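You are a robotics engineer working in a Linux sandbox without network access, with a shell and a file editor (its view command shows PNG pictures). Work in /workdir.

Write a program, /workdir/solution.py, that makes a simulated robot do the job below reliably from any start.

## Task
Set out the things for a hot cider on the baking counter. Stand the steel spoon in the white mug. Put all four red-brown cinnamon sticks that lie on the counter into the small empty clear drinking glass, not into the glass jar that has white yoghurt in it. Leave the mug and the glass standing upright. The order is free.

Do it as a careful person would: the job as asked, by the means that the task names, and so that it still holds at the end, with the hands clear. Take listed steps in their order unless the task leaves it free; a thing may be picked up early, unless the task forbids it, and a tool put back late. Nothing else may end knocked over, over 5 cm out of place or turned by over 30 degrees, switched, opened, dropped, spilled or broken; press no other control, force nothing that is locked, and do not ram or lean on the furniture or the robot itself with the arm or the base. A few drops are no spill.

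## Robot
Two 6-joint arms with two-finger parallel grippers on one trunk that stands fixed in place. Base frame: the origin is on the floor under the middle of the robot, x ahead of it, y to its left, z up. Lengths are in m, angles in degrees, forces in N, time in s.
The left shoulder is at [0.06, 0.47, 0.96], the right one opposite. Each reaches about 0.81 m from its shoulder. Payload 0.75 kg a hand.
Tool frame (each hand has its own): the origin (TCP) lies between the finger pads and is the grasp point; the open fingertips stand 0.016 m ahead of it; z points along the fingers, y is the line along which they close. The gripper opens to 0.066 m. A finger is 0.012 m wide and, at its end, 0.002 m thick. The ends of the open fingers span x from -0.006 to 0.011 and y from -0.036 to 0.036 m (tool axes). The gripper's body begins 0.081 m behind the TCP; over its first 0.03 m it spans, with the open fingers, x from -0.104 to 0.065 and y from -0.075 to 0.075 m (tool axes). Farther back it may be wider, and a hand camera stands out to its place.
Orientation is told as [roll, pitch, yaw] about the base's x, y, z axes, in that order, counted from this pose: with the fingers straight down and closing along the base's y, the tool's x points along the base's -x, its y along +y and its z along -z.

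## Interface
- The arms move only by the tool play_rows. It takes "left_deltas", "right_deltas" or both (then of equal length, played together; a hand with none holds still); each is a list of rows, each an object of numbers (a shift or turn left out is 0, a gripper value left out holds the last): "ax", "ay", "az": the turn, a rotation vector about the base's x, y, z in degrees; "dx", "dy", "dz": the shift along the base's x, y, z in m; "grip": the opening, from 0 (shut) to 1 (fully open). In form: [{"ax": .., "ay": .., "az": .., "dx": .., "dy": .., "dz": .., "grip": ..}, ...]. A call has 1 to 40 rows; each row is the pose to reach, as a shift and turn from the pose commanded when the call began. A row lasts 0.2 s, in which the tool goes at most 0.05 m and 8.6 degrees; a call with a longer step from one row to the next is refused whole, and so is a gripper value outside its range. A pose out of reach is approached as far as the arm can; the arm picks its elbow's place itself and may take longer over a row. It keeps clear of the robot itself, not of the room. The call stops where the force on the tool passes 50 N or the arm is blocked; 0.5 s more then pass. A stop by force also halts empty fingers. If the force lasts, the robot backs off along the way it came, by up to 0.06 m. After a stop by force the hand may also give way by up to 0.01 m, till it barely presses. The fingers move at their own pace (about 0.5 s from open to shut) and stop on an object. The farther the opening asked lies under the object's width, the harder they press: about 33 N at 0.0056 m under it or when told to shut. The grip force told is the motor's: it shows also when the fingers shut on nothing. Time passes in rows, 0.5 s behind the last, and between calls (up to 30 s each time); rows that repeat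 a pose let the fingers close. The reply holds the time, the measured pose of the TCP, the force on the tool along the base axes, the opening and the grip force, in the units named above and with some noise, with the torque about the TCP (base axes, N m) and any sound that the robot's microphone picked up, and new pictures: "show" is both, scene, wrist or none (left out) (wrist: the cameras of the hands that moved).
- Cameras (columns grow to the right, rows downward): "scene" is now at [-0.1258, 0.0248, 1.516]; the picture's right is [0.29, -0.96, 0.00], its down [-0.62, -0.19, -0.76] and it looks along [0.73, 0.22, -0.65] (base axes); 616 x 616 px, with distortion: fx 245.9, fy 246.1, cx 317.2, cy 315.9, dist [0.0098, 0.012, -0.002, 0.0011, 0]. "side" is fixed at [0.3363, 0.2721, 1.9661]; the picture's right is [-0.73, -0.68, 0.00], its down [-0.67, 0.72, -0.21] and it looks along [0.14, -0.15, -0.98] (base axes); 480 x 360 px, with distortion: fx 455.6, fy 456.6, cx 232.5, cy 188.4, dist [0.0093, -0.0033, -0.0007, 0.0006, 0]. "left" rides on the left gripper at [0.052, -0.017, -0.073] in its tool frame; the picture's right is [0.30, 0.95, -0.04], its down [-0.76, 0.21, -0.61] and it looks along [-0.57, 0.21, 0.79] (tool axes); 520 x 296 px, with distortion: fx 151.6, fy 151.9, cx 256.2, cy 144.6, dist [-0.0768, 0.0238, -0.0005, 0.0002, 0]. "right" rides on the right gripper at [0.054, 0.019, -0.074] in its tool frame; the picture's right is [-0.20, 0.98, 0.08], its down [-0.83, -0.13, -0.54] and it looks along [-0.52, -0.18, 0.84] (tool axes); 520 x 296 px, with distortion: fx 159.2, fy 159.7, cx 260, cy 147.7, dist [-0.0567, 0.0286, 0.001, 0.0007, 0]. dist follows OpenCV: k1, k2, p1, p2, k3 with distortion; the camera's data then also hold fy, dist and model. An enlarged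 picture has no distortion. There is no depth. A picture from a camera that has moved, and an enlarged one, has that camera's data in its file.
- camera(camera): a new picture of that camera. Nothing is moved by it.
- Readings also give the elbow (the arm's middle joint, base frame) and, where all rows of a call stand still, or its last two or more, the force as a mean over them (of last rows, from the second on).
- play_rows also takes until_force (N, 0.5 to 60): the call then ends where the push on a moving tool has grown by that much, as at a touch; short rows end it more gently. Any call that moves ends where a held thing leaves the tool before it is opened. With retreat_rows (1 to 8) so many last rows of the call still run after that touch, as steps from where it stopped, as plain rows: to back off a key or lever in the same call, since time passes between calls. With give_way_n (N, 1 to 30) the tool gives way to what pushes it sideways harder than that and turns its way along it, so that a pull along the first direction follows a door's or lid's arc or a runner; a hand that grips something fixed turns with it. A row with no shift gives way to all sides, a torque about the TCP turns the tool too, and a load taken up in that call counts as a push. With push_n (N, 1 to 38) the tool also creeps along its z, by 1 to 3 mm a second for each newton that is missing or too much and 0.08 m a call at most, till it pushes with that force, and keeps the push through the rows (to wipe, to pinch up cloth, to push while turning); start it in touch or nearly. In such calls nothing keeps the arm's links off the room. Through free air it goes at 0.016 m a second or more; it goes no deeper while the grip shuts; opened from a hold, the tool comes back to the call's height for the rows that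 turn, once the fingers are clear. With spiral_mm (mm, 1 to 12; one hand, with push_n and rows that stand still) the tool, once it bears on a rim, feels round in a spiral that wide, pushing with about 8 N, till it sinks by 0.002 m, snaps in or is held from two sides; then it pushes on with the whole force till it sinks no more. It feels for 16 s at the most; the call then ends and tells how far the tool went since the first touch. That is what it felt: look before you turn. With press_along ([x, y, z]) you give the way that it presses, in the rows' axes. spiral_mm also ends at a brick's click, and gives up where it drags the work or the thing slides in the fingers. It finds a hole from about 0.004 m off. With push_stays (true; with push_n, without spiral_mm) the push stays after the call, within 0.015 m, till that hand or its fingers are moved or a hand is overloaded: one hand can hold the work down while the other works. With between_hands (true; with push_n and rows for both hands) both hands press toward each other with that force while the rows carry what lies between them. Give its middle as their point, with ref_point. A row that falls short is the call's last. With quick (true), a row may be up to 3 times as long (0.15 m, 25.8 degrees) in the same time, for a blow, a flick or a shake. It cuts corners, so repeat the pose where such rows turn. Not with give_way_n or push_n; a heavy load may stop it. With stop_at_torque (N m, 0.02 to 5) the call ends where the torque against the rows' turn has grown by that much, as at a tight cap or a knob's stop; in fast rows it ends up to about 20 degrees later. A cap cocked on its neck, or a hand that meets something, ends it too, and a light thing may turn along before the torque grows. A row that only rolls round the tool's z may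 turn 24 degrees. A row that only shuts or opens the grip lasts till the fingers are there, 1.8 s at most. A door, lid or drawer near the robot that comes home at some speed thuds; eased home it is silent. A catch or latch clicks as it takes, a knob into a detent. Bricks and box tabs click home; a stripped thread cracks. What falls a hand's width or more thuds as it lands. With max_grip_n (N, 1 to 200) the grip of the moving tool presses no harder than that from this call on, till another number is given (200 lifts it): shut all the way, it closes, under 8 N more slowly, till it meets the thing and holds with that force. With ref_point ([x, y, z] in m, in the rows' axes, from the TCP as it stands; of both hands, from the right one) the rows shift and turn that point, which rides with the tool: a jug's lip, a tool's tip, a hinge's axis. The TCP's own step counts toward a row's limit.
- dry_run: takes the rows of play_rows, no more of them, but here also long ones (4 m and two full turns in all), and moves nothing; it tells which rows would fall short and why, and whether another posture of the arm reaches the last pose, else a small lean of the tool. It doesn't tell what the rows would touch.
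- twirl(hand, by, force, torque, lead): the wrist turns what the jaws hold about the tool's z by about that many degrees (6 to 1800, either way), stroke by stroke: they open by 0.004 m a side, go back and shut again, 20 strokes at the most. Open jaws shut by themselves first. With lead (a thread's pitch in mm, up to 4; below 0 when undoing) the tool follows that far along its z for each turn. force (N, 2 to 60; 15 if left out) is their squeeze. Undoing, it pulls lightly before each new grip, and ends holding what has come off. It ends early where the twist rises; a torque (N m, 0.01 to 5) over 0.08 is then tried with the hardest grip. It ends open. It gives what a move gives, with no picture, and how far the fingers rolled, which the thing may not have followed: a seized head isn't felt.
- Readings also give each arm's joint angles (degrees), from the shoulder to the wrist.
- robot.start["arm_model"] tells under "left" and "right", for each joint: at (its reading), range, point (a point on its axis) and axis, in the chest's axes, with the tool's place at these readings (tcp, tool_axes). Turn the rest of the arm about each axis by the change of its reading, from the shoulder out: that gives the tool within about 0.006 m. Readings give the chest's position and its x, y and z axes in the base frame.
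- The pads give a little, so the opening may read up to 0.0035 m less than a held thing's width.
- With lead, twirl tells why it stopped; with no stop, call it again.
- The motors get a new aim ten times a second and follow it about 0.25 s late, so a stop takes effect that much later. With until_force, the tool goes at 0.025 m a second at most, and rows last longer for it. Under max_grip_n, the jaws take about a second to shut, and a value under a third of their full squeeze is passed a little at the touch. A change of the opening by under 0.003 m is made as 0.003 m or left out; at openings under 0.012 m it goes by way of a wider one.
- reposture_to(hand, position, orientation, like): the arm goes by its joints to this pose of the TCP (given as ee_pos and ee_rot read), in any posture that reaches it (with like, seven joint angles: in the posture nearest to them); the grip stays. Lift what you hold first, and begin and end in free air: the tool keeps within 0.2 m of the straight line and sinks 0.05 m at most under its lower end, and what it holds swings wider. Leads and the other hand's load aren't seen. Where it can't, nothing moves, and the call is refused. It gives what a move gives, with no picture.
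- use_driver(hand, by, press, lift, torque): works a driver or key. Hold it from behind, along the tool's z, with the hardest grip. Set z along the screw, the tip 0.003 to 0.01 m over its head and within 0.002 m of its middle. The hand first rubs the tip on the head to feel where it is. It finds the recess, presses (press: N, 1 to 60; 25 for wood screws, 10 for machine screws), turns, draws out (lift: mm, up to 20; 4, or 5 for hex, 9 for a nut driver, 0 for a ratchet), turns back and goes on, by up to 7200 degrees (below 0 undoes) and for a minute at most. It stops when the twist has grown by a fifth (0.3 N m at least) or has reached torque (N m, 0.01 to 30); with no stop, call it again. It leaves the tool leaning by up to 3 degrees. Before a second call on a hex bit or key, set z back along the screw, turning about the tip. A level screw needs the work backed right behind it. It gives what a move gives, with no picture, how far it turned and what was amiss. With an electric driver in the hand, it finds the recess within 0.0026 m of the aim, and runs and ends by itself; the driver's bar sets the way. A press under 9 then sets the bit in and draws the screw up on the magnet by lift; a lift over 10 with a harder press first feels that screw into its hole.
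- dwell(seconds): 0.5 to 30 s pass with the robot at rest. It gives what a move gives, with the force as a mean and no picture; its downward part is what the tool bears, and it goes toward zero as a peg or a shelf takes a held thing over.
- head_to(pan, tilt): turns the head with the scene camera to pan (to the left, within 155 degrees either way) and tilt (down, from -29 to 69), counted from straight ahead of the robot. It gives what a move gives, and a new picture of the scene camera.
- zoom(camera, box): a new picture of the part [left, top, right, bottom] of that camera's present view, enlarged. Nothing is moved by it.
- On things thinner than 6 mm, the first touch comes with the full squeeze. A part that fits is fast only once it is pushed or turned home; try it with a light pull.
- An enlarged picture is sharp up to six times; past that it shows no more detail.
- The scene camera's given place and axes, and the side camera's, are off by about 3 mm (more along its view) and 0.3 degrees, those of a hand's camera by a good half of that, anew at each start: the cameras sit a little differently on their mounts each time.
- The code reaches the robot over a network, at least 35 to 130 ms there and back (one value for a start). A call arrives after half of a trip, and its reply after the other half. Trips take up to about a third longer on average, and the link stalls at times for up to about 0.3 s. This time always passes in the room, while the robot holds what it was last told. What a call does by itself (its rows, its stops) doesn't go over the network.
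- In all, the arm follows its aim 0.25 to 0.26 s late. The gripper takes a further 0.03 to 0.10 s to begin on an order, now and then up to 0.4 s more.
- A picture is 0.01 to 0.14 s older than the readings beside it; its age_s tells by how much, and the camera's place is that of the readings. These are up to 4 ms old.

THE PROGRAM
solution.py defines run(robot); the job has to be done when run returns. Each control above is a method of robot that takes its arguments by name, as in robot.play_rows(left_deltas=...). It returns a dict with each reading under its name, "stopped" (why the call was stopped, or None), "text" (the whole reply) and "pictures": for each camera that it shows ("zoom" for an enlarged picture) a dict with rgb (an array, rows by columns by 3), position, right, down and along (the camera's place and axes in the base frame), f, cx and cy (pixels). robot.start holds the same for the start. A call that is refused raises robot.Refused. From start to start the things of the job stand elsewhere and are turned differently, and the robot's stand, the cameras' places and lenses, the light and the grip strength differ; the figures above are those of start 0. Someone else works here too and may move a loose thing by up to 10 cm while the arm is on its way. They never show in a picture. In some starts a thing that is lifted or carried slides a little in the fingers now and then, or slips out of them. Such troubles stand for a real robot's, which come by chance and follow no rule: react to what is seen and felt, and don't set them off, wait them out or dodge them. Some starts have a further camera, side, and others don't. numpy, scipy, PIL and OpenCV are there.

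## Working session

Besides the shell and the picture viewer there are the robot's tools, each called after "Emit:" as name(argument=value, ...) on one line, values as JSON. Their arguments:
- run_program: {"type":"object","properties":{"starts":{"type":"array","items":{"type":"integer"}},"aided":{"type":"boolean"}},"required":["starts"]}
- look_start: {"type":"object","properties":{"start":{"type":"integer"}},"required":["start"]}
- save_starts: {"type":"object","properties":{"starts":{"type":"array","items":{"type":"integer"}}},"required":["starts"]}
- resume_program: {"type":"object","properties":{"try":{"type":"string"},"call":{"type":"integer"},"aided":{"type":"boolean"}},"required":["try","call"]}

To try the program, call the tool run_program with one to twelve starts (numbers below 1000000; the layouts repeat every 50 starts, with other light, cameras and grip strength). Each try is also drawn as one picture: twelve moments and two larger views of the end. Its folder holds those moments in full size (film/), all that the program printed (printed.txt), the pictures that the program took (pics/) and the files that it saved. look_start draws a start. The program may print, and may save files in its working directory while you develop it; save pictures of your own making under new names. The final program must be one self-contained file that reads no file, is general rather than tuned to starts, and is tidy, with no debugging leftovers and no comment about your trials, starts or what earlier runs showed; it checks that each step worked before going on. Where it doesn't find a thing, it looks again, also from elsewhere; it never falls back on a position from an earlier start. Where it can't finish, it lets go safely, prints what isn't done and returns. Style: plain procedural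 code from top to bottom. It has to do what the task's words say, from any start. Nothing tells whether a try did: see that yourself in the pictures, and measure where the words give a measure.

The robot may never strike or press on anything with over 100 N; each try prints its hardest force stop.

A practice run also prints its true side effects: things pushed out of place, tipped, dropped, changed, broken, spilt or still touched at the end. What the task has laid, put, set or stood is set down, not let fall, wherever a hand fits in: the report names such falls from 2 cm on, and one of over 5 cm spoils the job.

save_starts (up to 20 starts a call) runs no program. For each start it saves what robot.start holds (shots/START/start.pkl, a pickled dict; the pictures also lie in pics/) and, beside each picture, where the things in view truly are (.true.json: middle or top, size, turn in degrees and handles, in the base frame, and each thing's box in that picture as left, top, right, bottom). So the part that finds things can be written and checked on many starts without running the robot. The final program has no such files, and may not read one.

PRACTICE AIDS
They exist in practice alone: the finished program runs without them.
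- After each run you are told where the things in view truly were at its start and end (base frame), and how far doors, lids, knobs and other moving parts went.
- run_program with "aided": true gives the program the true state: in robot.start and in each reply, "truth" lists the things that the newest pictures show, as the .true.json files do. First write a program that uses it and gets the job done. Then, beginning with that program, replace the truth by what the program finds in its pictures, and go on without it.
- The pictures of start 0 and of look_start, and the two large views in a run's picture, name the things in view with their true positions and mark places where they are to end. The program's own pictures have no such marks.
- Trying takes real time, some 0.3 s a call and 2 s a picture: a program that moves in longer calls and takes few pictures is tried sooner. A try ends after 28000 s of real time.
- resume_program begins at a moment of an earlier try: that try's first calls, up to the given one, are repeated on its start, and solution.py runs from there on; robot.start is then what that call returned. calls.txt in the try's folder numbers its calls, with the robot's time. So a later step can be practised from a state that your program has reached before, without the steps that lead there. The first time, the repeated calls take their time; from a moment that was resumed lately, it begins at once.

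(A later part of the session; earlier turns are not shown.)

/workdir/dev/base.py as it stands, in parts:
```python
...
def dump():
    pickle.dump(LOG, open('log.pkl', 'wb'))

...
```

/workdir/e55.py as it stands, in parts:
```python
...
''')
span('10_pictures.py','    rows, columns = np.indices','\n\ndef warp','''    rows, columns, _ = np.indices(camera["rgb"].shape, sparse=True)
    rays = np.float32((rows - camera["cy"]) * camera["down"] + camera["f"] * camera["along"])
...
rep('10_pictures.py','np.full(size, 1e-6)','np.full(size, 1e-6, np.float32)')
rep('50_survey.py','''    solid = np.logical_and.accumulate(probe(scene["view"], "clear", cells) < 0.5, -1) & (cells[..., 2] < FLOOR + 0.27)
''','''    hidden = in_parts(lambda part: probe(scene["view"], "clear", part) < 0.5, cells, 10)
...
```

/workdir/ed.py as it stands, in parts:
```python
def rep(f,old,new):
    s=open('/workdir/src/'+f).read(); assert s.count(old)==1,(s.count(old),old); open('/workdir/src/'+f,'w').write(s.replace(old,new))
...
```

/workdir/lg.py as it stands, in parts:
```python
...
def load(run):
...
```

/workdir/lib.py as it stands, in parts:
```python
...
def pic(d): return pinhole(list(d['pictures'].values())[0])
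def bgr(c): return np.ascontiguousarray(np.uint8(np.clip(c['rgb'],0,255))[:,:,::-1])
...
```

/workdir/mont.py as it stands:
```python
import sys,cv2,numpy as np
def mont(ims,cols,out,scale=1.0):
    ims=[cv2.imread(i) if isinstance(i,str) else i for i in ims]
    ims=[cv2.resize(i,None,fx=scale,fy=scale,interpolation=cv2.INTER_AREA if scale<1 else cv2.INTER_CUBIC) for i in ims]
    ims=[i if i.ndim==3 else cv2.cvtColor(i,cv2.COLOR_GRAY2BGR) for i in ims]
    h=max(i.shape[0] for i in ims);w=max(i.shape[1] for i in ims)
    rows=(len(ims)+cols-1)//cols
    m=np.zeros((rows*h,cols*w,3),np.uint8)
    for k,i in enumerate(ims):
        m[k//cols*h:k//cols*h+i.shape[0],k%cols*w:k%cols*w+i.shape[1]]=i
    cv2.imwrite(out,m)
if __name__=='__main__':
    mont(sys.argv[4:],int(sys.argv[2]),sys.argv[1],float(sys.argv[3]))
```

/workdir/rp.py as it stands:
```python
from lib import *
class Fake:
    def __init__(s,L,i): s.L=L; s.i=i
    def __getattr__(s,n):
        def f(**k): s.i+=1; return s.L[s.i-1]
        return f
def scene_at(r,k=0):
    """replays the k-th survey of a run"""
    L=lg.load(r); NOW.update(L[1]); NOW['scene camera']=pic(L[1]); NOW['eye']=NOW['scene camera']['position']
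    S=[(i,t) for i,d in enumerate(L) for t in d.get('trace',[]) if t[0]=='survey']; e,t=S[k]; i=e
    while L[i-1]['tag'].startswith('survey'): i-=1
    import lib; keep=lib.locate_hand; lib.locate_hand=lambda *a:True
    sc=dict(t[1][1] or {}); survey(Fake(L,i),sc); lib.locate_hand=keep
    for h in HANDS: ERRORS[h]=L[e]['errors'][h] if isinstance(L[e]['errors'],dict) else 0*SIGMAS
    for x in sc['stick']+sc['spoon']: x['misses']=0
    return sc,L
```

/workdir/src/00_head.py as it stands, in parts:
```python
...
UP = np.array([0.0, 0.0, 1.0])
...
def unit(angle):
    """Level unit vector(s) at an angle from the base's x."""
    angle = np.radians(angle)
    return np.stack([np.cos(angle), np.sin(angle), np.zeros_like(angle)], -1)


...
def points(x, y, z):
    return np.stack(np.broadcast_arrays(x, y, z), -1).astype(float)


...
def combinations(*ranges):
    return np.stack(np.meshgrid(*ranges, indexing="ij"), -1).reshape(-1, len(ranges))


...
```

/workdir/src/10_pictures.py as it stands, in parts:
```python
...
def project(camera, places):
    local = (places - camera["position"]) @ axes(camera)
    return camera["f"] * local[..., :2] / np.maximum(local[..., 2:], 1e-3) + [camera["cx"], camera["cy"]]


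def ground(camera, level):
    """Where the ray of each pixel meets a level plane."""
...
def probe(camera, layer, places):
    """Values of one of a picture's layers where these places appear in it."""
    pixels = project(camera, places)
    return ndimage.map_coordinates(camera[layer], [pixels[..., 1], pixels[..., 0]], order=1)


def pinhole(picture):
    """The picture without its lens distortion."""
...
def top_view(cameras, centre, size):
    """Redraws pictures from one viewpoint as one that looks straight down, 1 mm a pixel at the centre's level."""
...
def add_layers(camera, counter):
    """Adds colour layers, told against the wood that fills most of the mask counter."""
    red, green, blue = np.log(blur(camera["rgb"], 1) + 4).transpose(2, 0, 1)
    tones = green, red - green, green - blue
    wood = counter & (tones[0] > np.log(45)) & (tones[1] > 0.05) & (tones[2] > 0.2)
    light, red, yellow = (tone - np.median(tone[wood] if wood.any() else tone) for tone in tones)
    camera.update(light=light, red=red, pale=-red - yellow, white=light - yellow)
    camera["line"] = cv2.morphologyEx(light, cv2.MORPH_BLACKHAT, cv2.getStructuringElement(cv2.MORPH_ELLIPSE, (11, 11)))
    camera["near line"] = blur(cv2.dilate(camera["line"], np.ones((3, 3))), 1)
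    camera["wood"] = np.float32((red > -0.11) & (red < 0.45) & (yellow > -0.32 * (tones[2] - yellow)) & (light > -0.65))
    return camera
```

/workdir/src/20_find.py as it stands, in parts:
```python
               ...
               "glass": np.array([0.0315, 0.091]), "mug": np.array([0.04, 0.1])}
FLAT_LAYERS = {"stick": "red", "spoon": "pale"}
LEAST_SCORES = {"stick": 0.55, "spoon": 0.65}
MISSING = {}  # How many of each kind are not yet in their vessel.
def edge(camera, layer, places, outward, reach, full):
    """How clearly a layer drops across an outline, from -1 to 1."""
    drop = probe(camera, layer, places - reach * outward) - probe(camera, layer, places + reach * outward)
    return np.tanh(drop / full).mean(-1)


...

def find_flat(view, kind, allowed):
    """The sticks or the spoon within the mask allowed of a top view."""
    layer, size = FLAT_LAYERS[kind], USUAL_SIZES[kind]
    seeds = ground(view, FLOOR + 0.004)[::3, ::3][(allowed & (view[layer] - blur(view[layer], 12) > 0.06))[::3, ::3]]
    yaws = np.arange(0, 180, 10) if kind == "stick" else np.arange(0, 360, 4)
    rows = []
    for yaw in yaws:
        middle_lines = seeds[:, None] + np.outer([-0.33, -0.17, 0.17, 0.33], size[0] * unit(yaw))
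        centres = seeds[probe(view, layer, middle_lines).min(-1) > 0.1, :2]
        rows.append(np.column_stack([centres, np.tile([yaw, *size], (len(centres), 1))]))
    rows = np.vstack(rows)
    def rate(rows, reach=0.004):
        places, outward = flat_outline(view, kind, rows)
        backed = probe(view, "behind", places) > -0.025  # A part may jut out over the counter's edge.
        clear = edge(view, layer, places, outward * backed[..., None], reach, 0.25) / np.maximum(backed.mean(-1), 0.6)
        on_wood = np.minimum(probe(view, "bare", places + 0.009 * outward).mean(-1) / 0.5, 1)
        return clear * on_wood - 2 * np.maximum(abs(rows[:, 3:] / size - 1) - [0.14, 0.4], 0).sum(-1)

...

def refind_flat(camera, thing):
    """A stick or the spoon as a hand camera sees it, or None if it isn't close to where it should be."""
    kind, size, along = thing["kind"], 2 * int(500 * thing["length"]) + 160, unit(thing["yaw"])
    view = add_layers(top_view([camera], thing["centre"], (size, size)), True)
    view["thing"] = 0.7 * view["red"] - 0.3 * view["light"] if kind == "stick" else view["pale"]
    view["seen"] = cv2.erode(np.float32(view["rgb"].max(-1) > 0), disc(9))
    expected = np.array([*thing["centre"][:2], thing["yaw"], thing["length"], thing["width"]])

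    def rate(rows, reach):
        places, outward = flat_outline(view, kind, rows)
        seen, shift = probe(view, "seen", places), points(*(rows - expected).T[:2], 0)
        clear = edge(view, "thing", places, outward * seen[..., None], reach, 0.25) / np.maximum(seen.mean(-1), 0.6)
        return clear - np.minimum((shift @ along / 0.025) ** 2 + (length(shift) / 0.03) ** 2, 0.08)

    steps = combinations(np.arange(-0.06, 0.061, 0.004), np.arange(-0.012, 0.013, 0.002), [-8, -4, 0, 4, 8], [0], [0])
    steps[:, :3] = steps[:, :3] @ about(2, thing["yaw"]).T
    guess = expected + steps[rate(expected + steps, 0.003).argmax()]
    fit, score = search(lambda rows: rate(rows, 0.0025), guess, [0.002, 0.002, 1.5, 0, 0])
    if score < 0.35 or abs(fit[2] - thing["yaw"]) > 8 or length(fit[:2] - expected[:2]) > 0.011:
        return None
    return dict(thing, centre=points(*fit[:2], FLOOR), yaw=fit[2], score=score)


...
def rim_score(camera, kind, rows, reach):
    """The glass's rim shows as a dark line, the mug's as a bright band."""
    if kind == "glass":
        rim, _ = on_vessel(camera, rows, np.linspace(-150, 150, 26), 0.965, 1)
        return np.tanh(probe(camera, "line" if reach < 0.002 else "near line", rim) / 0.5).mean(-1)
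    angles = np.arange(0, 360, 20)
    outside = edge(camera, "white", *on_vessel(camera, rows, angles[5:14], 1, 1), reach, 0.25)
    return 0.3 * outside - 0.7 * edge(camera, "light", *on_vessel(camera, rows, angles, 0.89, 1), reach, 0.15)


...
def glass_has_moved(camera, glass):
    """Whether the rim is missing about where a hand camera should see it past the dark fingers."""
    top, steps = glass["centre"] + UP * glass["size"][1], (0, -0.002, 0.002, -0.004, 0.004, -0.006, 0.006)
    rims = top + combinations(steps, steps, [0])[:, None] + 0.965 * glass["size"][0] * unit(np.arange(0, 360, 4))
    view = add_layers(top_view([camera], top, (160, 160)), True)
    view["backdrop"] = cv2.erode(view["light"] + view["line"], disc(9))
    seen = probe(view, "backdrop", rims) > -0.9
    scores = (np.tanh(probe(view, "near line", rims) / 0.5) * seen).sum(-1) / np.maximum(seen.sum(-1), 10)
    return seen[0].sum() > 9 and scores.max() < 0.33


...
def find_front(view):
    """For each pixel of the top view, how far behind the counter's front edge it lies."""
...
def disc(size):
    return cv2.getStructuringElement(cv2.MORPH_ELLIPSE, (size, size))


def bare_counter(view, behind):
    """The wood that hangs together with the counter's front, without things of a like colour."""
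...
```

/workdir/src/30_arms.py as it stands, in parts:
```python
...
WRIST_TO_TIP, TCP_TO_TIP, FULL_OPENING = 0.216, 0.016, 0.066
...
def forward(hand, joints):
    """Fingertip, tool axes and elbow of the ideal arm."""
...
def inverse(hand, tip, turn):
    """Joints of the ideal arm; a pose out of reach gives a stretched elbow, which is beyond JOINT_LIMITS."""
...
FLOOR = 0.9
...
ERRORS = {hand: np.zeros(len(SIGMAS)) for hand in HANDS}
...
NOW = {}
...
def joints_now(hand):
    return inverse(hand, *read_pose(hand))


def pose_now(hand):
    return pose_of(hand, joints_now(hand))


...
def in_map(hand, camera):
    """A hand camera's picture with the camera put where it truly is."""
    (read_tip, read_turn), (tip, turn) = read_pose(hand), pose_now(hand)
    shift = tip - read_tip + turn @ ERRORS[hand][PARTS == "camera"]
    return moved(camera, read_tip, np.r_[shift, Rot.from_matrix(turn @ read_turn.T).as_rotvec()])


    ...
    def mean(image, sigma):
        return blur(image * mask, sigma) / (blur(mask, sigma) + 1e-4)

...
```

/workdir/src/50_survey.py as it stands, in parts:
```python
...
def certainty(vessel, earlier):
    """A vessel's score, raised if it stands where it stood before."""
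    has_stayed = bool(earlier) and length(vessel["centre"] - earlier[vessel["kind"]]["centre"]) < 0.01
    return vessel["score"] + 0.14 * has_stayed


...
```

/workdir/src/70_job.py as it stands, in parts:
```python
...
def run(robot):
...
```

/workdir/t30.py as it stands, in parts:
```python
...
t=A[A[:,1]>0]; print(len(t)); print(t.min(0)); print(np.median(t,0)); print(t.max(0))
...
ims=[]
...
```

```bash
cd /workdir && cat t48.py t43.py t49.py ed.py; ls runs | tr '\n' ' '; cat sm.py; cat show.py
```

```text
# t48.py run-globs: replays the first survey from the saved pictures, prints score margins
from lib import *; import json,lib
from PIL import Image
from multiprocessing import Pool
lib.believable=lambda t:sorted(t,key=lambda x:-x['score'])
def one(run):
    F=sorted(glob.glob(run+'/pics/*_zoom.json'))
    def P(f): d=json.load(open(f)); d['rgb']=np.array(Image.open(f[:-4]+'png').convert('RGB')); return d
    class R:
        n=0
        def zoom(s,**k): s.n+=1; return {'pictures':{'zoom':P(F[s.n-1])}}
    NOW['scene camera']=pinhole(P(F[1])); NOW['eye']=NOW['scene camera']['position']
    sc=map_counter(R(),None); v=sc['view']
    sd=[probe(v,'light',spine(t)[0][1:-1]+0.006*UP).std() for t in sc['stick'][:4]]
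    return run[5:],np.array([t['score'] for t in sc['stick'][:6]]).round(2),'sd %.2f'%max(sd),np.array([t['score'] for t in sc['spoon'][:2]]).round(2),'g %.2f m %.2f'%(sc['glass']['score'],sc['mug']['score'])
for r in Pool(2).map(one,sorted(sum([glob.glob('runs/'+a) for a in sys.argv[1:]],[]))): print(*r)
from lib import *
import lib
from tr import truth
import pickle
from multiprocessing import Pool
T=pickle.load(open('dev/tiles.pkl','rb'))
LEAST_SCORES.update(stick=0.25,spoon=0.25)
def one(s):
    eye,tiles=T[s]; NOW['eye']=eye
    view = top_view(tiles, points(0.55, 0, FLOOR), (800, 1400))
    x, y, _ = np.moveaxis(ground(view, FLOOR), -1, 0)
    add_layers(view, (x > 0.4) & (x < 0.7))
    view["behind"] = find_front(view)
    view["bare"] = np.float32(bare_counter(view, view["behind"]))
    allowed=(view["behind"] > -0.02) & (x < 0.82) & (abs(y) < 0.62)
    return s,[np.array([c['score'] for c in find_flat(view,k,allowed)]).round(2) for k in('stick','spoon')]
for r in Pool(2).map(one,[58,11,17]): print(r[0],*r[1])
from lib import *; import pickle
for a in sys.argv[1:]:
  for run in sorted(glob.glob('runs/'+a+'/log.pkl')):
    L=pickle.load(open(run,'rb')); NOW['eye']=np.array(L[1]['pictures']['scene']['position']); o=''; on=False
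    for i,d in enumerate(L):
        NOW.update(d)
        if not d['tag'].startswith('take'): on=False; continue
        h='left' if 'left_deltas' in d['args'] else 'right'; z=read_pose(h)[0][2]
        if d['tag'].startswith('take/touch_down'):
            z0=z; on=True
            if not L[i+1]['tag'].startswith('take/touch_down'): o+=' | %s e%d'%(h[0],joints_now(h)[2])
        elif on and 'max_grip_n' in d['args']: o+=' %s%+.1f/%.0f'%('S' if d['args']['max_grip_n']>100 else '',(z-z0)*1000,d[h+'_finger_gap']*1000)
    print(run[5:-8].replace('_start','.'),o)
def rep(f,old,new):
    s=open('/workdir/src/'+f).read(); assert s.count(old)==1,(s.count(old),old); open('/workdir/src/'+f,'w').write(s.replace(old,new))
def span(f,a,b,new):
    s=open('/workdir/src/'+f).read(); i=s.index(a); j=s.index(b,i) if b else len(s); open('/workdir/src/'+f,'w').write(s[:i]+new+s[j:])
002_start2 003_start2 004_start4 005_start0 005_start1 005_start10 005_start11 005_start13 005_start14 005_start16 005_start17 005_start3 005_start6 005_start8 005_start9 006_start16 006_start2 006_start3 006_start8 007_start16 007_start3 007_start8 008_start12 008_start16 008_start2 008_start3 008_start4 008_start6 008_start8 008_start9 009_start1 009_start10 009_start13 009_start14 009_start2 009_start5 009_start58 009_start7 010_start1 010_start10 010_start11 010_start17 010_start19 010_start58 010_start7 011_start0 011_start1 011_start15 011_start18 011_start19 011_start8 012_start0 012_start14 012_start3 013_start50 013_start52 013_start54 013_start56 013_start59 013_start61 013_start62 013_start64 013_start66 014_start59 015_start59 016_start14 016_start58 016_start59 016_start61 016_start64 017_start20 017_start21 017_start22 017_start23 017_start24 017_start25 017_start26 017_start27 017_start28 017_start29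 018_start20 018_start23 018_start26 018_start28 018_start73 018_start78 from lib import *
# compact story of runs
for r in sys.argv[1:]:
    L=lg.load(r); o=''
    for i,d in enumerate(L):
        a=d['args']; h='left' if 'left_deltas' in a else 'right'
        if 'max_grip_n' in a: o+=' g%.1f/%.0f'%(d[h+'_finger_gap']*1000,d[h+'_grasp_force'])
        if d.get('stopped'): o+=' STOP%d(%s)'%(i,d['stopped'][:14])
        for n,a,res,e in d.get('trace',[]):
            if n=='survey' and res: o+='\n %d S%d/%d'%(i,len(res['stick']),len(res['spoon']))
            if n=='plan_next' and res: o+=' %s%s c%.0f'%('R' if 'lay' in res else '',res.get('hand','-')[0],res['cost'])+(' %s t%d s%d'%(res['thing']['kind'][:2],*res['grasp'][:2]) if 'grasp' in res else '')
            if n=='refind_flat': o+=' f%.2f'%res['score'] if res else ' f-'
            if n=='refind_glass': o+=' v%.2f'%res['score']
            if n=='plan_put': o+=' p%.0f'%res['cost']
            if n=='mug_has_moved' and res: o+=' MOVED'
            if n in('touch_down','locate_hand') and not res: o+=' !%s%d'%(n[:3],i)
            if n=='content_has_changed' and res: o+=' ch'
            if n=='look_around': o+=' LOOK%d'%len(res)
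            if n=='turn_head' and i>2: o+=' HEAD'
            if n=='seems_moved' and res: o+=' !stands'
            if n in('take','put','lay'): o+=' %s%s'%(n,'+' if res else '-')
    print(r,len(L),o)
import sys,re
from lg import *
from mont import mont
# show.py out cols scale regex runs...
ims=[]
for r in sys.argv[5:]:
    for i,d in enumerate(load(r)):
        if re.search(sys.argv[4],'%s#%d#'%(d['tag'],i)):
            for c in d['pictures'].values():
                im=bgr(c); cv2.putText(im,f"{r}:{i} {d['tag']}",(4,16),0,0.55,(0,255,255),1); ims.append(im)
mont(ims,int(sys.argv[2]),sys.argv[1],float(sys.argv[3]))
```

```bash
cd /workdir && cat lib.py && cp -r src dev/src_018 && time python3 t48.py '017*' '013*'
```

```text
import glob,sys,time
for f in sorted(glob.glob('/workdir/src/[0-8]*.py')): exec(compile(open(f).read(),f,'exec'))
import lg
from mont import mont
np.set_printoptions(suppress=True,linewidth=200,precision=3)
def pic(d): return pinhole(list(d['pictures'].values())[0])
def bgr(c): return np.ascontiguousarray(np.uint8(np.clip(c['rgb'],0,255))[:,:,::-1])
def draw(im,c,P,col=(0,255,0),closed=False): cv2.polylines(im,[np.int32(np.clip(project(c,np.array(P)),-3000,3000)*16)],closed,col,1,cv2.LINE_AA,4)
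D1=open('/workdir/D1').read().split()
MISSING.update(stick=4,spoon=1)
013_start50 [0.88 0.88 0.84 0.84 0.39 0.2 ] sd 0.04 [0.85 0.46] g 0.78 m 0.57
013_start52 [0.89 0.88 0.87 0.86 0.31 0.24] sd 0.04 [0.9  0.45] g 0.85 m 0.68
013_start54 [0.79 0.76 0.76 0.75 0.39 0.32] sd 0.04 [0.93 0.49] g 0.82 m 0.73
013_start56 [0.81 0.77 0.77 0.76 0.32 0.22] sd 0.04 [0.87 0.55] g 0.83 m 0.73
013_start59 [0.85 0.85 0.84 0.79 0.31 0.26] sd 0.04 [0.94 0.49] g 0.72 m 0.70
013_start61 [0.85 0.82 0.75 0.67 0.54 0.53] sd 0.06 [0.93 0.56] g 0.60 m 0.69
013_start62 [0.8  0.8  0.8  0.78 0.37 0.26] sd 0.06 [0.87 0.5 ] g 0.77 m 0.66
013_start64 [0.81 0.8  0.8  0.79 0.31 0.23] sd 0.02 [0.84 0.42] g 0.79 m 0.67
013_start66 [0.81 0.8  0.76 0.73 0.12] sd 0.03 [0.93 0.46] g 0.90 m 0.72
017_start20 [0.91 0.9  0.89 0.83 0.26 0.08] sd 0.03 [0.55 0.39] g 0.70 m 0.70
017_start21 [0.78 0.77 0.76 0.69 0.18] sd 0.03 [0.85 0.54] g 0.90 m 0.68
017_start22 [0.82 0.8  0.78 0.68 0.43 0.29] sd 0.03 [0.89 0.42] g 0.75 m 0.69
017_start23 [0.77 0.69 0.68 0.55 0.27] sd 0.04 [0.87 0.58] g 0.75 m 0.69
017_start24 [0.87 0.85 0.85 0.84 0.2  0.18] sd 0.06 [0.84 0.41] g 0.78 m 0.70
017_start25 [0.83 0.82 0.76 0.75 0.39 0.35] sd 0.03 [0.91 0.54] g 0.77 m 0.74
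017_start26 [0.9  0.88 0.86 0.71 0.36 0.15] sd 0.08 [0.76 0.53] g 0.85 m 0.72
017_start27 [0.81 0.8  0.78 0.69 0.18 0.17] sd 0.03 [0.94 0.46] g 0.87 m 0.71
017_start28 [0.89 0.86 0.85 0.84 0.47 0.42] sd 0.03 [0.92 0.54] g 0.78 m 0.64
017_start29 [0.89 0.87 0.85 0.83 0.37 0.21] sd 0.04 [0.96 0.52] g 0.90 m 0.70
real	0m40.294s
user	1m17.033s
sys	0m0.978s
```

```bash
cd /workdir && cat > t52.py <<'EOF'
# variants of the edge layer in find_flat
from lib import *; import json,lib,pickle
from PIL import Image
from multiprocessing import Pool
lib.believable=lambda t:sorted(t,key=lambda x:-x['score'])
src=open('src/20_find.py').read(); i=src.index('def find_flat'); j=src.index('def refind_flat')
exec(src[i:j].replace('edge(view, layer,','edge(view, "thing",'),lib.__dict__)
VAR={'stick':[lambda v:v['red'],lambda v:0.7*v['red']-0.3*v['light'],lambda v:0.9*v['red']-0.15*v['light']],
 'spoon':[lambda v:v['pale'],lambda v:v['pale']+0.3*abs(v['light']),lambda v:0.8*v['pale']+0.4*abs(v['light'])]}
def one(run):
    F=sorted(glob.glob(run+'/pics/*_zoom.json'))
    def P(f): d=json.load(open(f)); d['rgb']=np.array(Image.open(f[:-4]+'png').convert('RGB')); return d
    tiles=[pinhole(P(f)) for f in F[:3]]; NOW['eye']=tiles[0]['position']
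    view = top_view(tiles, points(0.55, 0, FLOOR), (800, 1400))
    x, y, _ = np.moveaxis(ground(view, FLOOR), -1, 0)
    add_layers(view, (x > 0.4) & (x < 0.7))
    view["behind"] = find_front(view)
    view["bare"] = np.float32(bare_counter(view, view["behind"]))
    allowed=(view["behind"] > -0.02) & (x < 0.82) & (abs(y) < 0.62)
    o=run[5:].replace('_start','.')
    for k,n in (('stick',4),('spoon',1)):
        for f in VAR[k]:
            view['thing']=f(view); s=[t['score'] for t in lib.find_flat(view,k,allowed)]+[0]*5
            o+=' %.2f/%.2f'%(s[n-1],s[n])
        o+=' |'
    return o
for r in Pool(2).map(one,sorted(sum([glob.glob('runs/'+a) for a in sys.argv[1:]],[]))): print(r)
EOF
time python3 t52.py '017*' '013*' '018_start7*' '016_start14' '016_start58' '011*' 
```

```text
011.0 0.82/0.33 0.90/0.46 0.84/0.41 | 0.86/0.49 0.89/0.48 0.82/0.45 |
011.1 0.75/0.44 0.85/0.52 0.82/0.51 | 0.95/0.55 0.95/0.52 0.89/0.48 |
011.15 0.75/0.42 0.86/0.60 0.82/0.53 | 0.76/0.41 0.75/0.44 0.68/0.43 |
011.18 0.79/0.24 0.82/0.38 0.82/0.35 | 0.92/0.53 0.91/0.59 0.84/0.59 |
011.19 0.78/0.33 0.84/0.48 0.82/0.41 | 0.85/0.49 0.88/0.57 0.83/0.56 |
011.8 0.82/0.30 0.91/0.48 0.88/0.42 | 0.84/0.46 0.83/0.41 0.72/0.41 |
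013.50 0.84/0.39 0.92/0.48 0.85/0.45 | 0.85/0.48 0.86/0.48 0.78/0.47 |
013.52 0.86/0.31 0.92/0.46 0.90/0.41 | 0.90/0.45 0.90/0.51 0.82/0.46 |
013.54 0.75/0.38 0.78/0.48 0.78/0.42 | 0.93/0.49 0.92/0.55 0.85/0.50 |
013.56 0.76/0.32 0.81/0.43 0.81/0.39 | 0.87/0.51 0.86/0.57 0.67/0.57 |
013.59 0.79/0.31 0.80/0.44 0.81/0.39 | 0.94/0.49 0.92/0.53 0.84/0.50 |
013.61 0.67/0.54 0.80/0.60 0.76/0.58 | 0.93/0.49 0.89/0.58 0.75/0.59 |
013.62 0.78/0.37 0.83/0.48 0.83/0.44 | 0.87/0.48 0.85/0.58 0.77/0.57 |
013.64 0.79/0.31 0.84/0.49 0.83/0.42 | 0.84/0.42 0.83/0.43 0.73/0.37 |
013.66 0.73/0.15 0.77/0.58 0.78/0.51 | 0.93/0.48 0.93/0.50 0.85/0.48 |
016.14 0.81/0.00 0.89/0.00 0.88/0.00 | 0.78/0.42 0.81/0.42 0.73/0.35 |
016.58 0.85/0.33 0.91/0.49 0.90/0.42 | 0.85/0.46 0.86/0.44 0.77/0.43 |
017.20 0.83/0.26 0.86/0.45 0.86/0.37 | 0.55/0.39 0.65/0.42 0.60/0.40 |
017.21 0.69/0.16 0.78/0.45 0.75/0.40 | 0.85/0.54 0.87/0.50 0.81/0.50 |
017.22 0.68/0.29 0.81/0.53 0.77/0.51 | 0.89/0.42 0.87/0.51 0.76/0.56 |
017.23 0.55/0.19 0.76/0.47 0.68/0.38 | 0.89/0.59 0.86/0.60 0.74/0.56 |
017.24 0.84/0.20 0.90/0.46 0.88/0.38 | 0.84/0.44 0.87/0.44 0.80/0.38 |
017.25 0.75/0.39 0.80/0.45 0.79/0.44 | 0.91/0.54 0.92/0.59 0.86/0.57 |
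017.26 0.79/0.36 0.78/0.50 0.76/0.45 | 0.87/0.53 0.85/0.57 0.76/0.55 |
017.27 0.69/0.25 0.72/0.40 0.71/0.35 | 0.94/0.46 0.94/0.53 0.87/0.51 |
017.28 0.84/0.47 0.89/0.50 0.88/0.50 | 0.92/0.53 0.91/0.52 0.83/0.52 |
017.29 0.83/0.37 0.85/0.41 0.85/0.37 | 0.96/0.52 0.93/0.53 0.82/0.50 |
018.73 0.70/0.26 0.81/0.48 0.78/0.41 | 0.87/0.60 0.80/0.57 0.67/0.57 |
018.78 0.81/0.43 0.87/0.47 0.86/0.44 | 0.86/0.48 0.85/0.50 0.75/0.56 |
real	1m42.920s
user	3m7.046s
sys	0m1.377s
```

```bash
cd /workdir && python3 - <<'EOF'
from ed import *
rep('10_pictures.py','pale=-red - yellow, white=light - yellow)','brown=0.7 * red - 0.3 * light, pale=-red - yellow, white=light - yellow)')
rep('20_find.py','{"stick": "red", "spoon": "pale"}','{"stick": "brown", "spoon": "pale"}')
rep('20_find.py','{"stick": 0.55, "spoon": 0.65}','{"stick": 0.6, "spoon": 0.65}')
rep('20_find.py','''    view["thing"] = 0.7 * view["red"] - 0.3 * view["light"] if kind == "stick" else view["pale"]
''','')
rep('20_find.py','''        clear = edge(view, "thing", places, outward * seen[..., None], reach, 0.25) / np.maximum(seen.mean(-1), 0.6)
''','''        clear = edge(view, FLAT_LAYERS[kind], places, outward * seen[..., None], reach, 0.25)
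        clear /= np.maximum(seen.mean(-1), 0.6)
''')
rep('50_survey.py','["centre"]) < 0.01\n','["centre"]) < 0.025\n')
EOF
time python3 t48.py '017*' '013*' '018_start7*' '011*'
```

```text
011_start0 [0.94 0.93 0.92 0.9  0.46 0.24] sd 0.04 [0.86 0.48] g 0.78 m 0.57
011_start1 [0.91 0.88 0.85 0.85 0.55 0.51] sd 0.02 [0.95 0.5 ] g 0.88 m 0.76
011_start15 [0.94 0.92 0.9  0.86 0.6  0.53] sd 0.04 [0.76 0.41] g 0.76 m 0.63
011_start18 [0.94 0.91 0.9  0.82 0.64 0.54] sd 0.03 [0.92 0.53] g 0.75 m 0.72
011_start19 [0.92 0.91 0.9  0.84 0.49 0.46] sd 0.03 [0.85 0.47] g 0.79 m 0.71
011_start8 [0.93 0.92 0.92 0.91 0.59 0.48] sd 0.03 [0.84 0.46] g 0.76 m 0.65
013_start50 [0.95 0.94 0.92 0.92 0.48 0.3 ] sd 0.04 [0.85 0.5 ] g 0.77 m 0.57
013_start52 [0.93 0.92 0.92 0.92 0.53 0.51] sd 0.04 [0.9  0.45] g 0.85 m 0.68
013_start54 [0.91 0.91 0.89 0.78 0.51 0.49] sd 0.03 [0.93 0.48] g 0.82 m 0.73
013_start56 [0.9  0.88 0.83 0.81 0.62 0.43] sd 0.04 [0.87 0.51] g 0.83 m 0.73
013_start59 [0.92 0.91 0.91 0.8  0.58 0.42] sd 0.04 [0.94 0.5 ] g 0.72 m 0.70
013_start61 [0.94 0.9  0.83 0.8  0.68 0.52] sd 0.06 [0.93 0.56] g 0.60 m 0.69
013_start62 [0.89 0.89 0.87 0.83 0.48 0.48] sd 0.05 [0.87 0.5 ] g 0.77 m 0.66
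013_start64 [0.91 0.88 0.87 0.84 0.49 0.46] sd 0.02 [0.84 0.42] g 0.79 m 0.67
013_start66 [0.91 0.88 0.8  0.77 0.65 0.59] sd 0.03 [0.93 0.46] g 0.90 m 0.72
017_start20 [0.96 0.95 0.93 0.86 0.45 0.41] sd 0.03 [0.55 0.39] g 0.70 m 0.70
017_start21 [0.89 0.87 0.86 0.78 0.47 0.47] sd 0.03 [0.85 0.54] g 0.90 m 0.68
017_start22 [0.92 0.89 0.88 0.81 0.68 0.53] sd 0.04 [0.89 0.41] g 0.75 m 0.69
017_start23 [0.89 0.84 0.8  0.76 0.6  0.47] sd 0.03 [0.89 0.59] g 0.75 m 0.69
017_start24 [0.94 0.94 0.93 0.9  0.47 0.47] sd 0.06 [0.84 0.41] g 0.78 m 0.70
017_start25 [0.91 0.86 0.81 0.8  0.53 0.53] sd 0.04 [0.91 0.54] g 0.77 m 0.74
017_start26 [0.95 0.93 0.93 0.85 0.7  0.44] sd 0.06 [0.87 0.53] g 0.85 m 0.72
017_start27 [0.89 0.84 0.8  0.79 0.5  0.5 ] sd 0.03 [0.94 0.45] g 0.86 m 0.71
017_start28 [0.93 0.91 0.91 0.89 0.61 0.53] sd 0.03 [0.92 0.52] g 0.78 m 0.64
017_start29 [0.95 0.92 0.88 0.85 0.46 0.42] sd 0.04 [0.96 0.51] g 0.90 m 0.70
018_start73 [0.91 0.88 0.87 0.81 0.61 0.48] sd 0.04 [0.87 0.59] g 0.67 m 0.64
018_start78 [0.93 0.89 0.87 0.87 0.67 0.47] sd 0.02 [0.86 0.48] g 0.69 m 0.67
real	1m0.361s
user	1m49.039s
sys	0m1.305s
```

```bash
cd /workdir && python3 - <<'EOF'
from ed import *
rep('20_find.py','''FLAT_LAYERS = {"stick": "brown", "spoon": "pale"}
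''','''COLOUR_LAYERS = {"stick": "red", "spoon": "pale"}
EDGE_LAYERS = {"stick": "brown", "spoon": "pale"}
''')
rep('20_find.py','layer, size = FLAT_LAYERS[kind], USUAL','layer, size = COLOUR_LAYERS[kind], USUAL')
rep('20_find.py','''        clear = edge(view, layer, places, outward * backed[..., None], reach, 0.25) / np.maximum(backed.mean(-1), 0.6)
''','''        clear = edge(view, EDGE_LAYERS[kind], places, outward * backed[..., None], reach, 0.25)
        clear /= np.maximum(backed.mean(-1), 0.6)
''')
rep('20_find.py','edge(view, FLAT_LAYERS[kind]','edge(view, EDGE_LAYERS[kind]')
rep('20_find.py','{"stick": 0.6, "spoon": 0.65}','{"stick": 0.62, "spoon": 0.65}')
EOF
time python3 t48.py '017_start2[0236]' '013_start61'; python3 sm.py 18.20; cat rd.py; python3 rd.py 18.20 196 215
```

```text
013_start61 [0.94 0.9  0.83 0.8  0.6  0.34] sd 0.06 [0.93 0.56] g 0.60 m 0.69
017_start20 [0.96 0.95 0.93 0.86 0.45 0.41] sd 0.03 [0.55 0.39] g 0.70 m 0.70
017_start22 [0.92 0.89 0.88 0.81 0.54 0.53] sd 0.04 [0.89 0.44] g 0.75 m 0.69
017_start23 [0.89 0.84 0.8  0.76 0.47 0.43] sd 0.03 [0.89 0.59] g 0.75 m 0.69
017_start26 [0.95 0.93 0.93 0.85 0.5  0.49] sd 0.06 [0.87 0.53] g 0.85 m 0.72
18.20 306 
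 10 S4/0 l c3 st t38 s12 f0.85 f0.86 g9.7/11 take+ p2 v0.63 v0.66 put+
 52 S3/0 ch l c2 st t38 s0 f- take-
 63 S3/0 l c3 st t30 s0 f0.86 f0.86 g9.4/15 take+ p2 v0.64 v0.62 put+
 108 S2/0 ch l c3 st t38 s0 f0.91 f0.91 g9.2/16 take+ p2 v0.54 v0.66 put+
 150 S1/0 ch l c4 st t38 s12 f0.93 f0.93 g9.4/15 take+ p2 v0.55 !stands put- lay-
 185 S1/0 l c2 st t38 s0 f0.89 f0.89 g9.4/17 take+ p2 v0.53 v0.65 put+ HEAD HEAD HEAD
 241 S0/0 ch - cinf
 248 S0/0 LOOK1 r c3 sp t5 s-10 f0.63 f0.69 g9.9/33 take+ p2 put+
 305 S0/0 ch - cinf
from lib import *; import re
# rd.py run from to
L=lg.load(sys.argv[1]); NOW['eye']=pic(L[1])['position']; h='left'
for i in range(int(sys.argv[2]),min(int(sys.argv[3])+1,len(L))):
    d=L[i]; NOW.update(d); ERRORS.update(L[min(i+1,len(L)-1)]['errors']); a=d['args']
    for x in HANDS:
        if x+'_deltas' in a or a.get('camera')==x: h=x
    tip,turn=pose_now(h); s='%d %s'%(i,d['tag'].replace('/play_rows',''))
    if h+'_deltas' in a:
        w=pose_of(h,L[min(i+1,len(L)-1)]['held'][h][0])[0]
        s+=' n%d tip %s lag %s gap %.1f gf %.0f F %s'%(len(a[h+'_deltas']),np.int32(np.round(tip*1000)),np.round((tip-w)*1000,0),d[h+'_finger_gap']*1000,d[h+'_grasp_force'],np.int32(d[h+'_contact_force']))
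    elif d.get('truth'):
        s+=' '+' '.join('%s%s t%s'%(t['name'][0],np.int32(np.array(t['centre'])*1000),t.get('tilt')) for t in d['truth'] if t['name'] in('cinnamon stick','spoon','glass') and length(t['centre']-tip)<0.13)
    print(re.sub(' +',' ',s))
196 take/straight n3 tip [524 226 966] lag [0. 0. 0.] gap 9.4 gf 17 F [ 1 -1 -9]
197 put/travel n40 tip [ 539 29 1063] lag [ 15. -197. 97.] gap 9.4 gf 17 F [ 0 0 -4]
198 put/travel n2 tip [ 539 29 1064] lag [0. 0. 0.] gap 9.4 gf 17 F [ 0 1 -5]
199 put/look_into_glass/cameraleft c[ 548 32 1043] t98
200 put/look_into_glass/zoomleft c[ 548 32 1043] t98
201 put/settle n7 tip [ 617 -13 1054] lag [0. 0. 0.] gap 9.4 gf 17 F [-20 20 -7]
202 put/straight n4 tip [ 620 -11 1033] lag [0. 0. 0.] gap 9.4 gf 17 F [ 22 -25 3]
203 put/settle n6 tip [ 608 -32 1032] lag [0. 0. 0.] gap 9.4 gf 17 F [-16 20 -1]
204 put/settle n2 tip [ 608 -31 1027] lag [0. 0. 0.] gap 9.6 gf 18 F [ 5 -6 6]
205 put/settle n3 tip [ 606 -27 1014] lag [0. 0. 0.] gap 9.4 gf 17 F [-2 2 -4]
206 put/settle n4 tip [ 610 -29 1031] lag [0. 0. 0.] gap 9.4 gf 17 F [ 10 -13 -2]
207 put/straight n9 tip [609 -29 996] lag [ 1. -0. -1.] gap 9.4 gf 17 F [ 1 -2 4]
208 put/release n3 tip [608 -30 995] lag [-0. -1. -3.] gap 15.3 gf 0 F [-4 3 3]
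209 put/release n3 tip [ 608 -31 1017] lag [0. 0. 0.] gap 15.3 gf 0 F [-12 13 -5]
210 put/release n5 tip [ 647 -26 1015] lag [0. 0. 0.] gap 66.0 gf 0 F [-12 11 0]
211 put/release n3 tip [ 647 -26 1017] lag [ 0. -0. 2.] gap 66.0 gf 0 F [-10 11 -1]
212 put/release/cameraleft c[648 -10 943] t90 g[639 -23 942] t0 c[640 -23 939] t52 c[631 -38 943] t90 c[657 -20 943] t90
213 put/release/zoomleft c[648 -10 943] t90 g[639 -23 942] t0 c[640 -23 939] t52 c[631 -38 943] t90 c[657 -20 943] t90
214 go_to_rest/travel n40 tip [ 253 464 1240] lag [-394. 489. 224.] gap 66.0 gf 0 F [ 4 -2 0]
215 go_to_rest/travel n4 tip [ 261 471 1215] lag [0. 0. 0.] gap 66.0 gf 0 F [-1 1 6]
real	0m12.746s
user	0m20.941s
sys	0m0.469s
```

```bash
cd /workdir && cat > t53.py <<'EOF'
from lib import *
L=lg.load(sys.argv[1]); NOW['eye']=pic(L[1])['position']
for i in range(int(sys.argv[2]),int(sys.argv[3])+1):
    d=L[i]; a=d['args']; h='left' if 'left_deltas' in a else 'right'
    if h+'_deltas' not in a: continue
    j0,w0,aim0=d['held'][h]; NOW.update(d); j=joints_now(h)
    tip,turn,_=forward(h,aim0); tcp=tip-TCP_TO_TIP*turn[:,2]
    print(i,d['tag'],'t %.2f'%(d['t']-L[i-1]['t']),'\n from',j0.round(2),'ways',w0.round(1),'aim0',(aim0-j0).round(2))
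    for r in a[h+'_deltas'][-4:]:
        T=Rot.from_rotvec([r['ax'],r['ay'],r['az']],degrees=True).as_matrix()@turn; p=tcp+[r['dx'],r['dy'],r['dz']]
        print('   row',(inverse(h,p+TCP_TO_TIP*T[:,2],T)-j0).round(2),np.round([r['dx']*1000,r['dy']*1000,r['dz']*1000],1))
    print('   got',(j-j0).round(2),((forward(h,j)[0]-forward(h,j0)[0])*1000).round(1),d[h+'_joint angles'])
EOF
python3 t53.py 18.20 201 207
```

```text
Traceback (most recent call last):
  File "/workdir/t53.py", line 8, in <module>
    print(i,d['tag'],'t %.2f'%(d['t']-L[i-1]['t']),'\n from',j0.round(2),'ways',w0.round(1),'aim0',(aim0-j0).round(2))
                                      ~~~~~~^^^^^
KeyError: 't'
```

```bash
cd /workdir && sed -i "s/'t %.2f'%(d\['t'\]-L\[i-1\]\['t'\]),//" t53.py && python3 t53.py 18.20 201 207
```

```text
201 put/settle/play_rows 
 from [-48.23  22.27  75.94  39.24  27.08 132.6 ] ways [-1.  -0.7 -1.  -1.  -1.   1. ] aim0 [-0.14 -2.14 -0.98  0.02 -0.35  0.13]
   row [  2.46  12.94 -21.84 -10.24   5.27  12.56] [ 58.8 -26.4 -26.7]
   row [  2.97  17.05 -28.9  -12.83   7.69  15.79] [ 72.  -32.8 -27.5]
   row [  3.21  19.52 -33.31 -14.17   9.36  17.5 ] [ 79.  -36.2 -27.8]
   row [  3.45  22.   -37.72 -15.51  11.02  19.21] [ 85.3 -39.1 -28.5]
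   got [  3.3   21.93 -36.1  -15.66  11.08  19.47] [ 79.6 -39.2  -8.8] [44.9, 44.3, 0.0, 39.8, -23.5, 38.0, -152.2]
202 put/straight/play_rows 
 from [-44.92  44.2   39.84  23.58  38.16 152.06] ways [ 1.  1. -1. -1.  1.  1.] aim0 [ 0.14 -0.25 -0.99  0.   -0.09  0.13]
   row [ 0.14 -1.72  0.77  0.84 -1.43 -0.96] [-1.7  1.8  8.5]
   row [ 0.14 -3.19  2.53  1.67 -2.77 -2.05] [-3.7  3.7 16.8]
   row [ 0.14 -3.2   3.68  2.43 -3.86 -3.05] [-3.1  3.3 11.1]
   row [ 0.14 -3.21  4.84  3.2  -4.95 -4.04] [-2.8  2.8  5.4]
   got [ 0.17 -0.15  4.32  2.74 -3.79 -3.45] [  2.7   1.5 -20.8] [44.7, 44.2, 0.0, 44.0, -26.3, 34.3, -148.7]
203 put/settle/play_rows 
 from [-44.75  44.04  44.17  26.33  34.37 148.61] ways [ 1. -1.  1.  1. -1. -1.] aim0 [ 0.14 -2.98 -0.15  0.25 -0.4  -0.13]
   row [-0.85 -0.4  -1.21  1.16 -0.03 -1.3 ] [ -2.7 -11.9 -23.7]
   row [-1.18  0.46 -1.56  1.46  0.09 -1.69] [ -3.7 -15.8 -31.6]
   row [-1.69  0.85 -1.92  2.04  0.23 -2.43] [ -6.6 -20.4 -33.5]
   row [-2.21  1.24 -2.28  2.61  0.38 -3.16] [ -9.6 -25.  -35.3]
   got [-2.12  1.42 -1.63  2.3  -0.16 -2.81] [-11.8 -21.1  -1.7] [46.9, 45.7, 0.0, 42.2, -28.6, 34.3, -145.9]
204 put/settle/play_rows 
 from [-46.87  45.46  42.53  28.63  34.21 145.8 ] ways [-1.  1. -1.  1.  1. -1.] aim0 [-0.14 -0.26 -0.99  0.26 -0.07 -0.13]
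   row [-0.07 -0.22 -0.4   0.28  0.23 -0.24] [ 0.1  1.9 -6.1]
   row [ 0.   -0.18  0.19  0.3   0.53 -0.35] [  0.1   3.9 -12.3]
   got [-0.04  0.17  0.45  0.73 -0.2  -0.85] [ 0.3  0.4 -4.8] [46.9, 45.7, 0.0, 42.9, -29.5, 34.0, -144.9]
205 put/settle/play_rows 
 from [-46.91  45.63  42.99  29.36  34.01 144.95] ways [-0.4  1.   1.   1.   1.  -1. ] aim0 [-0.06 -0.26 -0.15  0.26 -0.07 -0.13]
   row [ 0.02 -0.72 -0.34 -0.05  0.2   0.17] [-0.   1.3  6.5]
   row [ 0.11 -1.19 -0.54 -0.36  0.47  0.46] [-0.1  2.7 13. ]
   row [ 0.19 -1.65 -0.74 -0.66  0.74  0.76] [-0.3  4.1 19.5]
   got [ 0.14  0.2   0.58 -1.53  1.54  1.06] [ -2.    3.9 -13.2] [46.7, 46.0, 0.0, 43.3, -27.7, 35.6, -146.2]
206 put/settle/play_rows 
 from [-46.77  45.83  43.56  27.83  35.56 146.01] ways [ 0.6  0.1 -0.1 -1.   1.   1. ] aim0 [ 0.09 -1.56 -0.63  0.02 -0.07  0.13]
   row [ 0.06 -1.99 -0.89  0.29 -0.33 -0.04] [-0.  -0.2  8.6]
   row [ 0.04 -2.43 -1.15  0.56 -0.6  -0.22] [-0.2 -0.3 17.1]
   row [ 0.01 -2.86 -1.42  0.84 -0.86 -0.39] [-0.4 -0.4 25.7]
   row [-0.01 -3.29 -1.68  1.11 -1.13 -0.57] [-0.6 -0.4 34.3]
   got [ 0.02 -0.26 -1.3   1.32 -0.61 -0.83] [ 3.5 -1.  17.3] [46.8, 45.9, 0.0, 41.8, -29.1, 35.1, -145.3]
207 put/straight/play_rows 
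 from [-46.76  45.57  42.26  29.14  34.95 145.18] ways [ 0.2 -1.  -1.   1.  -1.  -1. ] aim0 [ 0.03 -3.   -0.99  0.26 -0.39 -0.13]
   row [-0.07 -1.63  4.31  2.88 -3.99 -3.44] [ -0.1  -3.4 -49. ]
   row [-0.08 -1.12  4.73  3.18 -4.35 -3.81] [  0.2  -4.  -57.8]
   row [-0.09 -0.6   5.15  3.49 -4.72 -4.19] [  0.4  -4.6 -66.5]
   row [-0.1  -0.09  5.58  3.8  -5.08 -4.57] [  0.5  -5.2 -75.3]
   got [ 0.03  0.46  5.3   3.   -4.47 -3.99] [ -1.3  -1.  -35.2] [46.7, 46.2, 0.0, 47.3, -32.3, 30.5, -141.1]
```

```bash
cd /workdir && grep -l glass_has_moved t*.py; cat t42.py 2>/dev/null | head -40; grep -n "seems_moved True" runs/01[4-8]*/trace.txt
```

```text
from rp import *
import lib
lib.LEAST_SCORES['spoon']=0.3
for k in (4,5,6,7):
    sc,L=scene_at('13.59',k)
    print(k,[(t['centre'][:2],round(t['yaw']),round(t['length'],3),round(t['score'],2), room_from_edge(sc,spine(t)[0])[[0,4,8]]) for t in sc['spoon']])
    if sc['spoon']:
        p=plan_next(sc,sc['spoon'][:1]); print({k:v for k,v in p.items() if k!='thing'})
        th=p['thing']; tip,turn=grasp_poses(th['centre'],th['yaw']+p['end'],p['grasp']); print(plan_lift(sc,p['hand'],load_of(th,p['grasp']),tip,turn)-tip)
v=sc['view']; im=bgr(v)
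for t in sc['spoon']:
    for q in np.int32(project(v,flat_outline(v,'spoon',np.array([[*t['centre'][:2],t['yaw'],t['length'],t['width']]]))[0][0])): cv2.circle(im,tuple(map(int,q)),1,(0,255,0))
im[abs(v['behind'])<0.0005]=(0,0,255)
cv2.imwrite('v/a.png',im[300:,500:1300])
runs/016_start14/trace.txt:100:123 seems_moved True
runs/018_start20/trace.txt:143:167 seems_moved True
runs/018_start28/trace.txt:116:130 seems_moved True
```

```bash
cd /workdir && cat > t54.py <<'EOF'
# all glass_has_moved looks: seen count, score; with shifted glass for the sensitivity
from lib import *; import pickle
out=[]
for run in sorted(glob.glob('runs/01[4-9]*/log.pkl')+glob.glob('runs/02*/log.pkl')):
    r=run[5:-8].replace('_start','.').lstrip('0'); L=lg.load(r)
    for i,d in enumerate(L):
        if 'scene' in d['pictures'] and i: NOW['eye']=np.array(d['pictures']['scene']['position'])
        for n,a,res,e in d.get('trace',[]):
            if n=='seems_moved' and a[3]['kind']=='glass' and 'zoom' in d['pictures']:
                NOW.update(d); ERRORS.update(d['errors']); h=a[2]; g=a[3]; cam=in_map(h,pic(d))
                top=g['centre']+UP*g['size'][1]
                v=top_view([cam],top,(260,260)); v['rgb']=np.uint8(v['rgb'])
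                out.append((r,i,bool(res),v,{k:g[k] for k in('centre','size','kind')},pose_now(h)[0]-top))
pickle.dump(out,open('dev/looks.pkl','wb')); print(len(out))
EOF
python3 t54.py; cat > t55.py <<'EOF'
from lib import *; import pickle
O=pickle.load(open('dev/looks.pkl','rb')); ims=[]
def ghm(camera, glass):
    top, steps = glass["centre"] + UP * glass["size"][1], (0, -0.002, 0.002, -0.004, 0.004, -0.006, 0.006)
    rims = top + combinations(steps, steps, [0])[:, None] + 0.965 * glass["size"][0] * unit(np.arange(0, 360, 4))
    view = add_layers(top_view([camera], top, (160, 160)), True)
    view["backdrop"] = cv2.erode(view["light"] + view["line"], disc(9))
    seen = probe(view, "backdrop", rims) > -0.9
    scores = (np.tanh(probe(view, "near line", rims) / 0.5) * seen).sum(-1) / np.maximum(seen.sum(-1), 10)
    im=cv2.resize(bgr(view),None,fx=2,fy=2)
    for p,s in zip(project(view,rims[0]),seen[0]): cv2.circle(im,(int(p[0]*2+1),int(p[1]*2+1)),1,(0,255,0) if s else (0,0,255),-1)
    return seen[0].sum(),scores.max(),im
R=[]
for r,i,res,v,g,off in O:
    n,s,im=ghm(v,g); R.append((s,n,r,i,off[2],im))
R.sort(key=lambda x:x[0])
for s,n,r,i,z,im in R[:12]:
    cv2.putText(im,'%s:%d n%d s%.2f z%d'%(r,i,n,s,z*1000),(3,14),0,0.5,(0,255,255)); ims.append(im)
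mont(ims,4,'v/a.png',1)
print(' '.join('%d/%.2f'%(x[1],x[0]) for x in R))
EOF
python3 t55.py
```

```text
122
54/0.17 43/0.31 36/0.34 29/0.34 33/0.35 40/0.37 31/0.38 3/0.39 4/0.39 31/0.42 34/0.42 45/0.42 32/0.45 33/0.48 26/0.49 31/0.51 25/0.52 30/0.53 5/0.57 21/0.58 23/0.59 21/0.59 28/0.60 42/0.60 45/0.60 14/0.61 45/0.61 23/0.61 55/0.62 18/0.62 20/0.63 18/0.64 61/0.64 43/0.64 46/0.64 24/0.65 5/0.65 49/0.66 44/0.66 56/0.67 44/0.68 32/0.68 32/0.68 23/0.68 38/0.68 19/0.69 23/0.70 9/0.70 20/0.71 31/0.71 34/0.71 24/0.72 53/0.72 27/0.72 45/0.73 23/0.73 20/0.73 27/0.74 37/0.74 56/0.74 49/0.75 20/0.75 22/0.75 47/0.75 17/0.75 46/0.76 43/0.76 40/0.76 21/0.76 7/0.76 25/0.76 20/0.77 47/0.77 48/0.77 55/0.77 34/0.78 40/0.78 17/0.78 35/0.79 17/0.79 49/0.79 36/0.80 18/0.80 28/0.80 35/0.80 21/0.80 30/0.80 35/0.80 19/0.81 7/0.81 28/0.81 12/0.81 19/0.81 34/0.82 31/0.83 12/0.84 32/0.84 58/0.84 14/0.85 13/0.86 28/0.86 13/0.86 25/0.86 15/0.86 25/0.87 17/0.87 17/0.88 12/0.88 11/0.88 14/0.88 17/0.89 17/0.89 13/0.89 13/0.90 12/0.90 12/0.90 13/0.92 13/0.92 13/0.92 12/0.92 14/0.92 12/0.93
```

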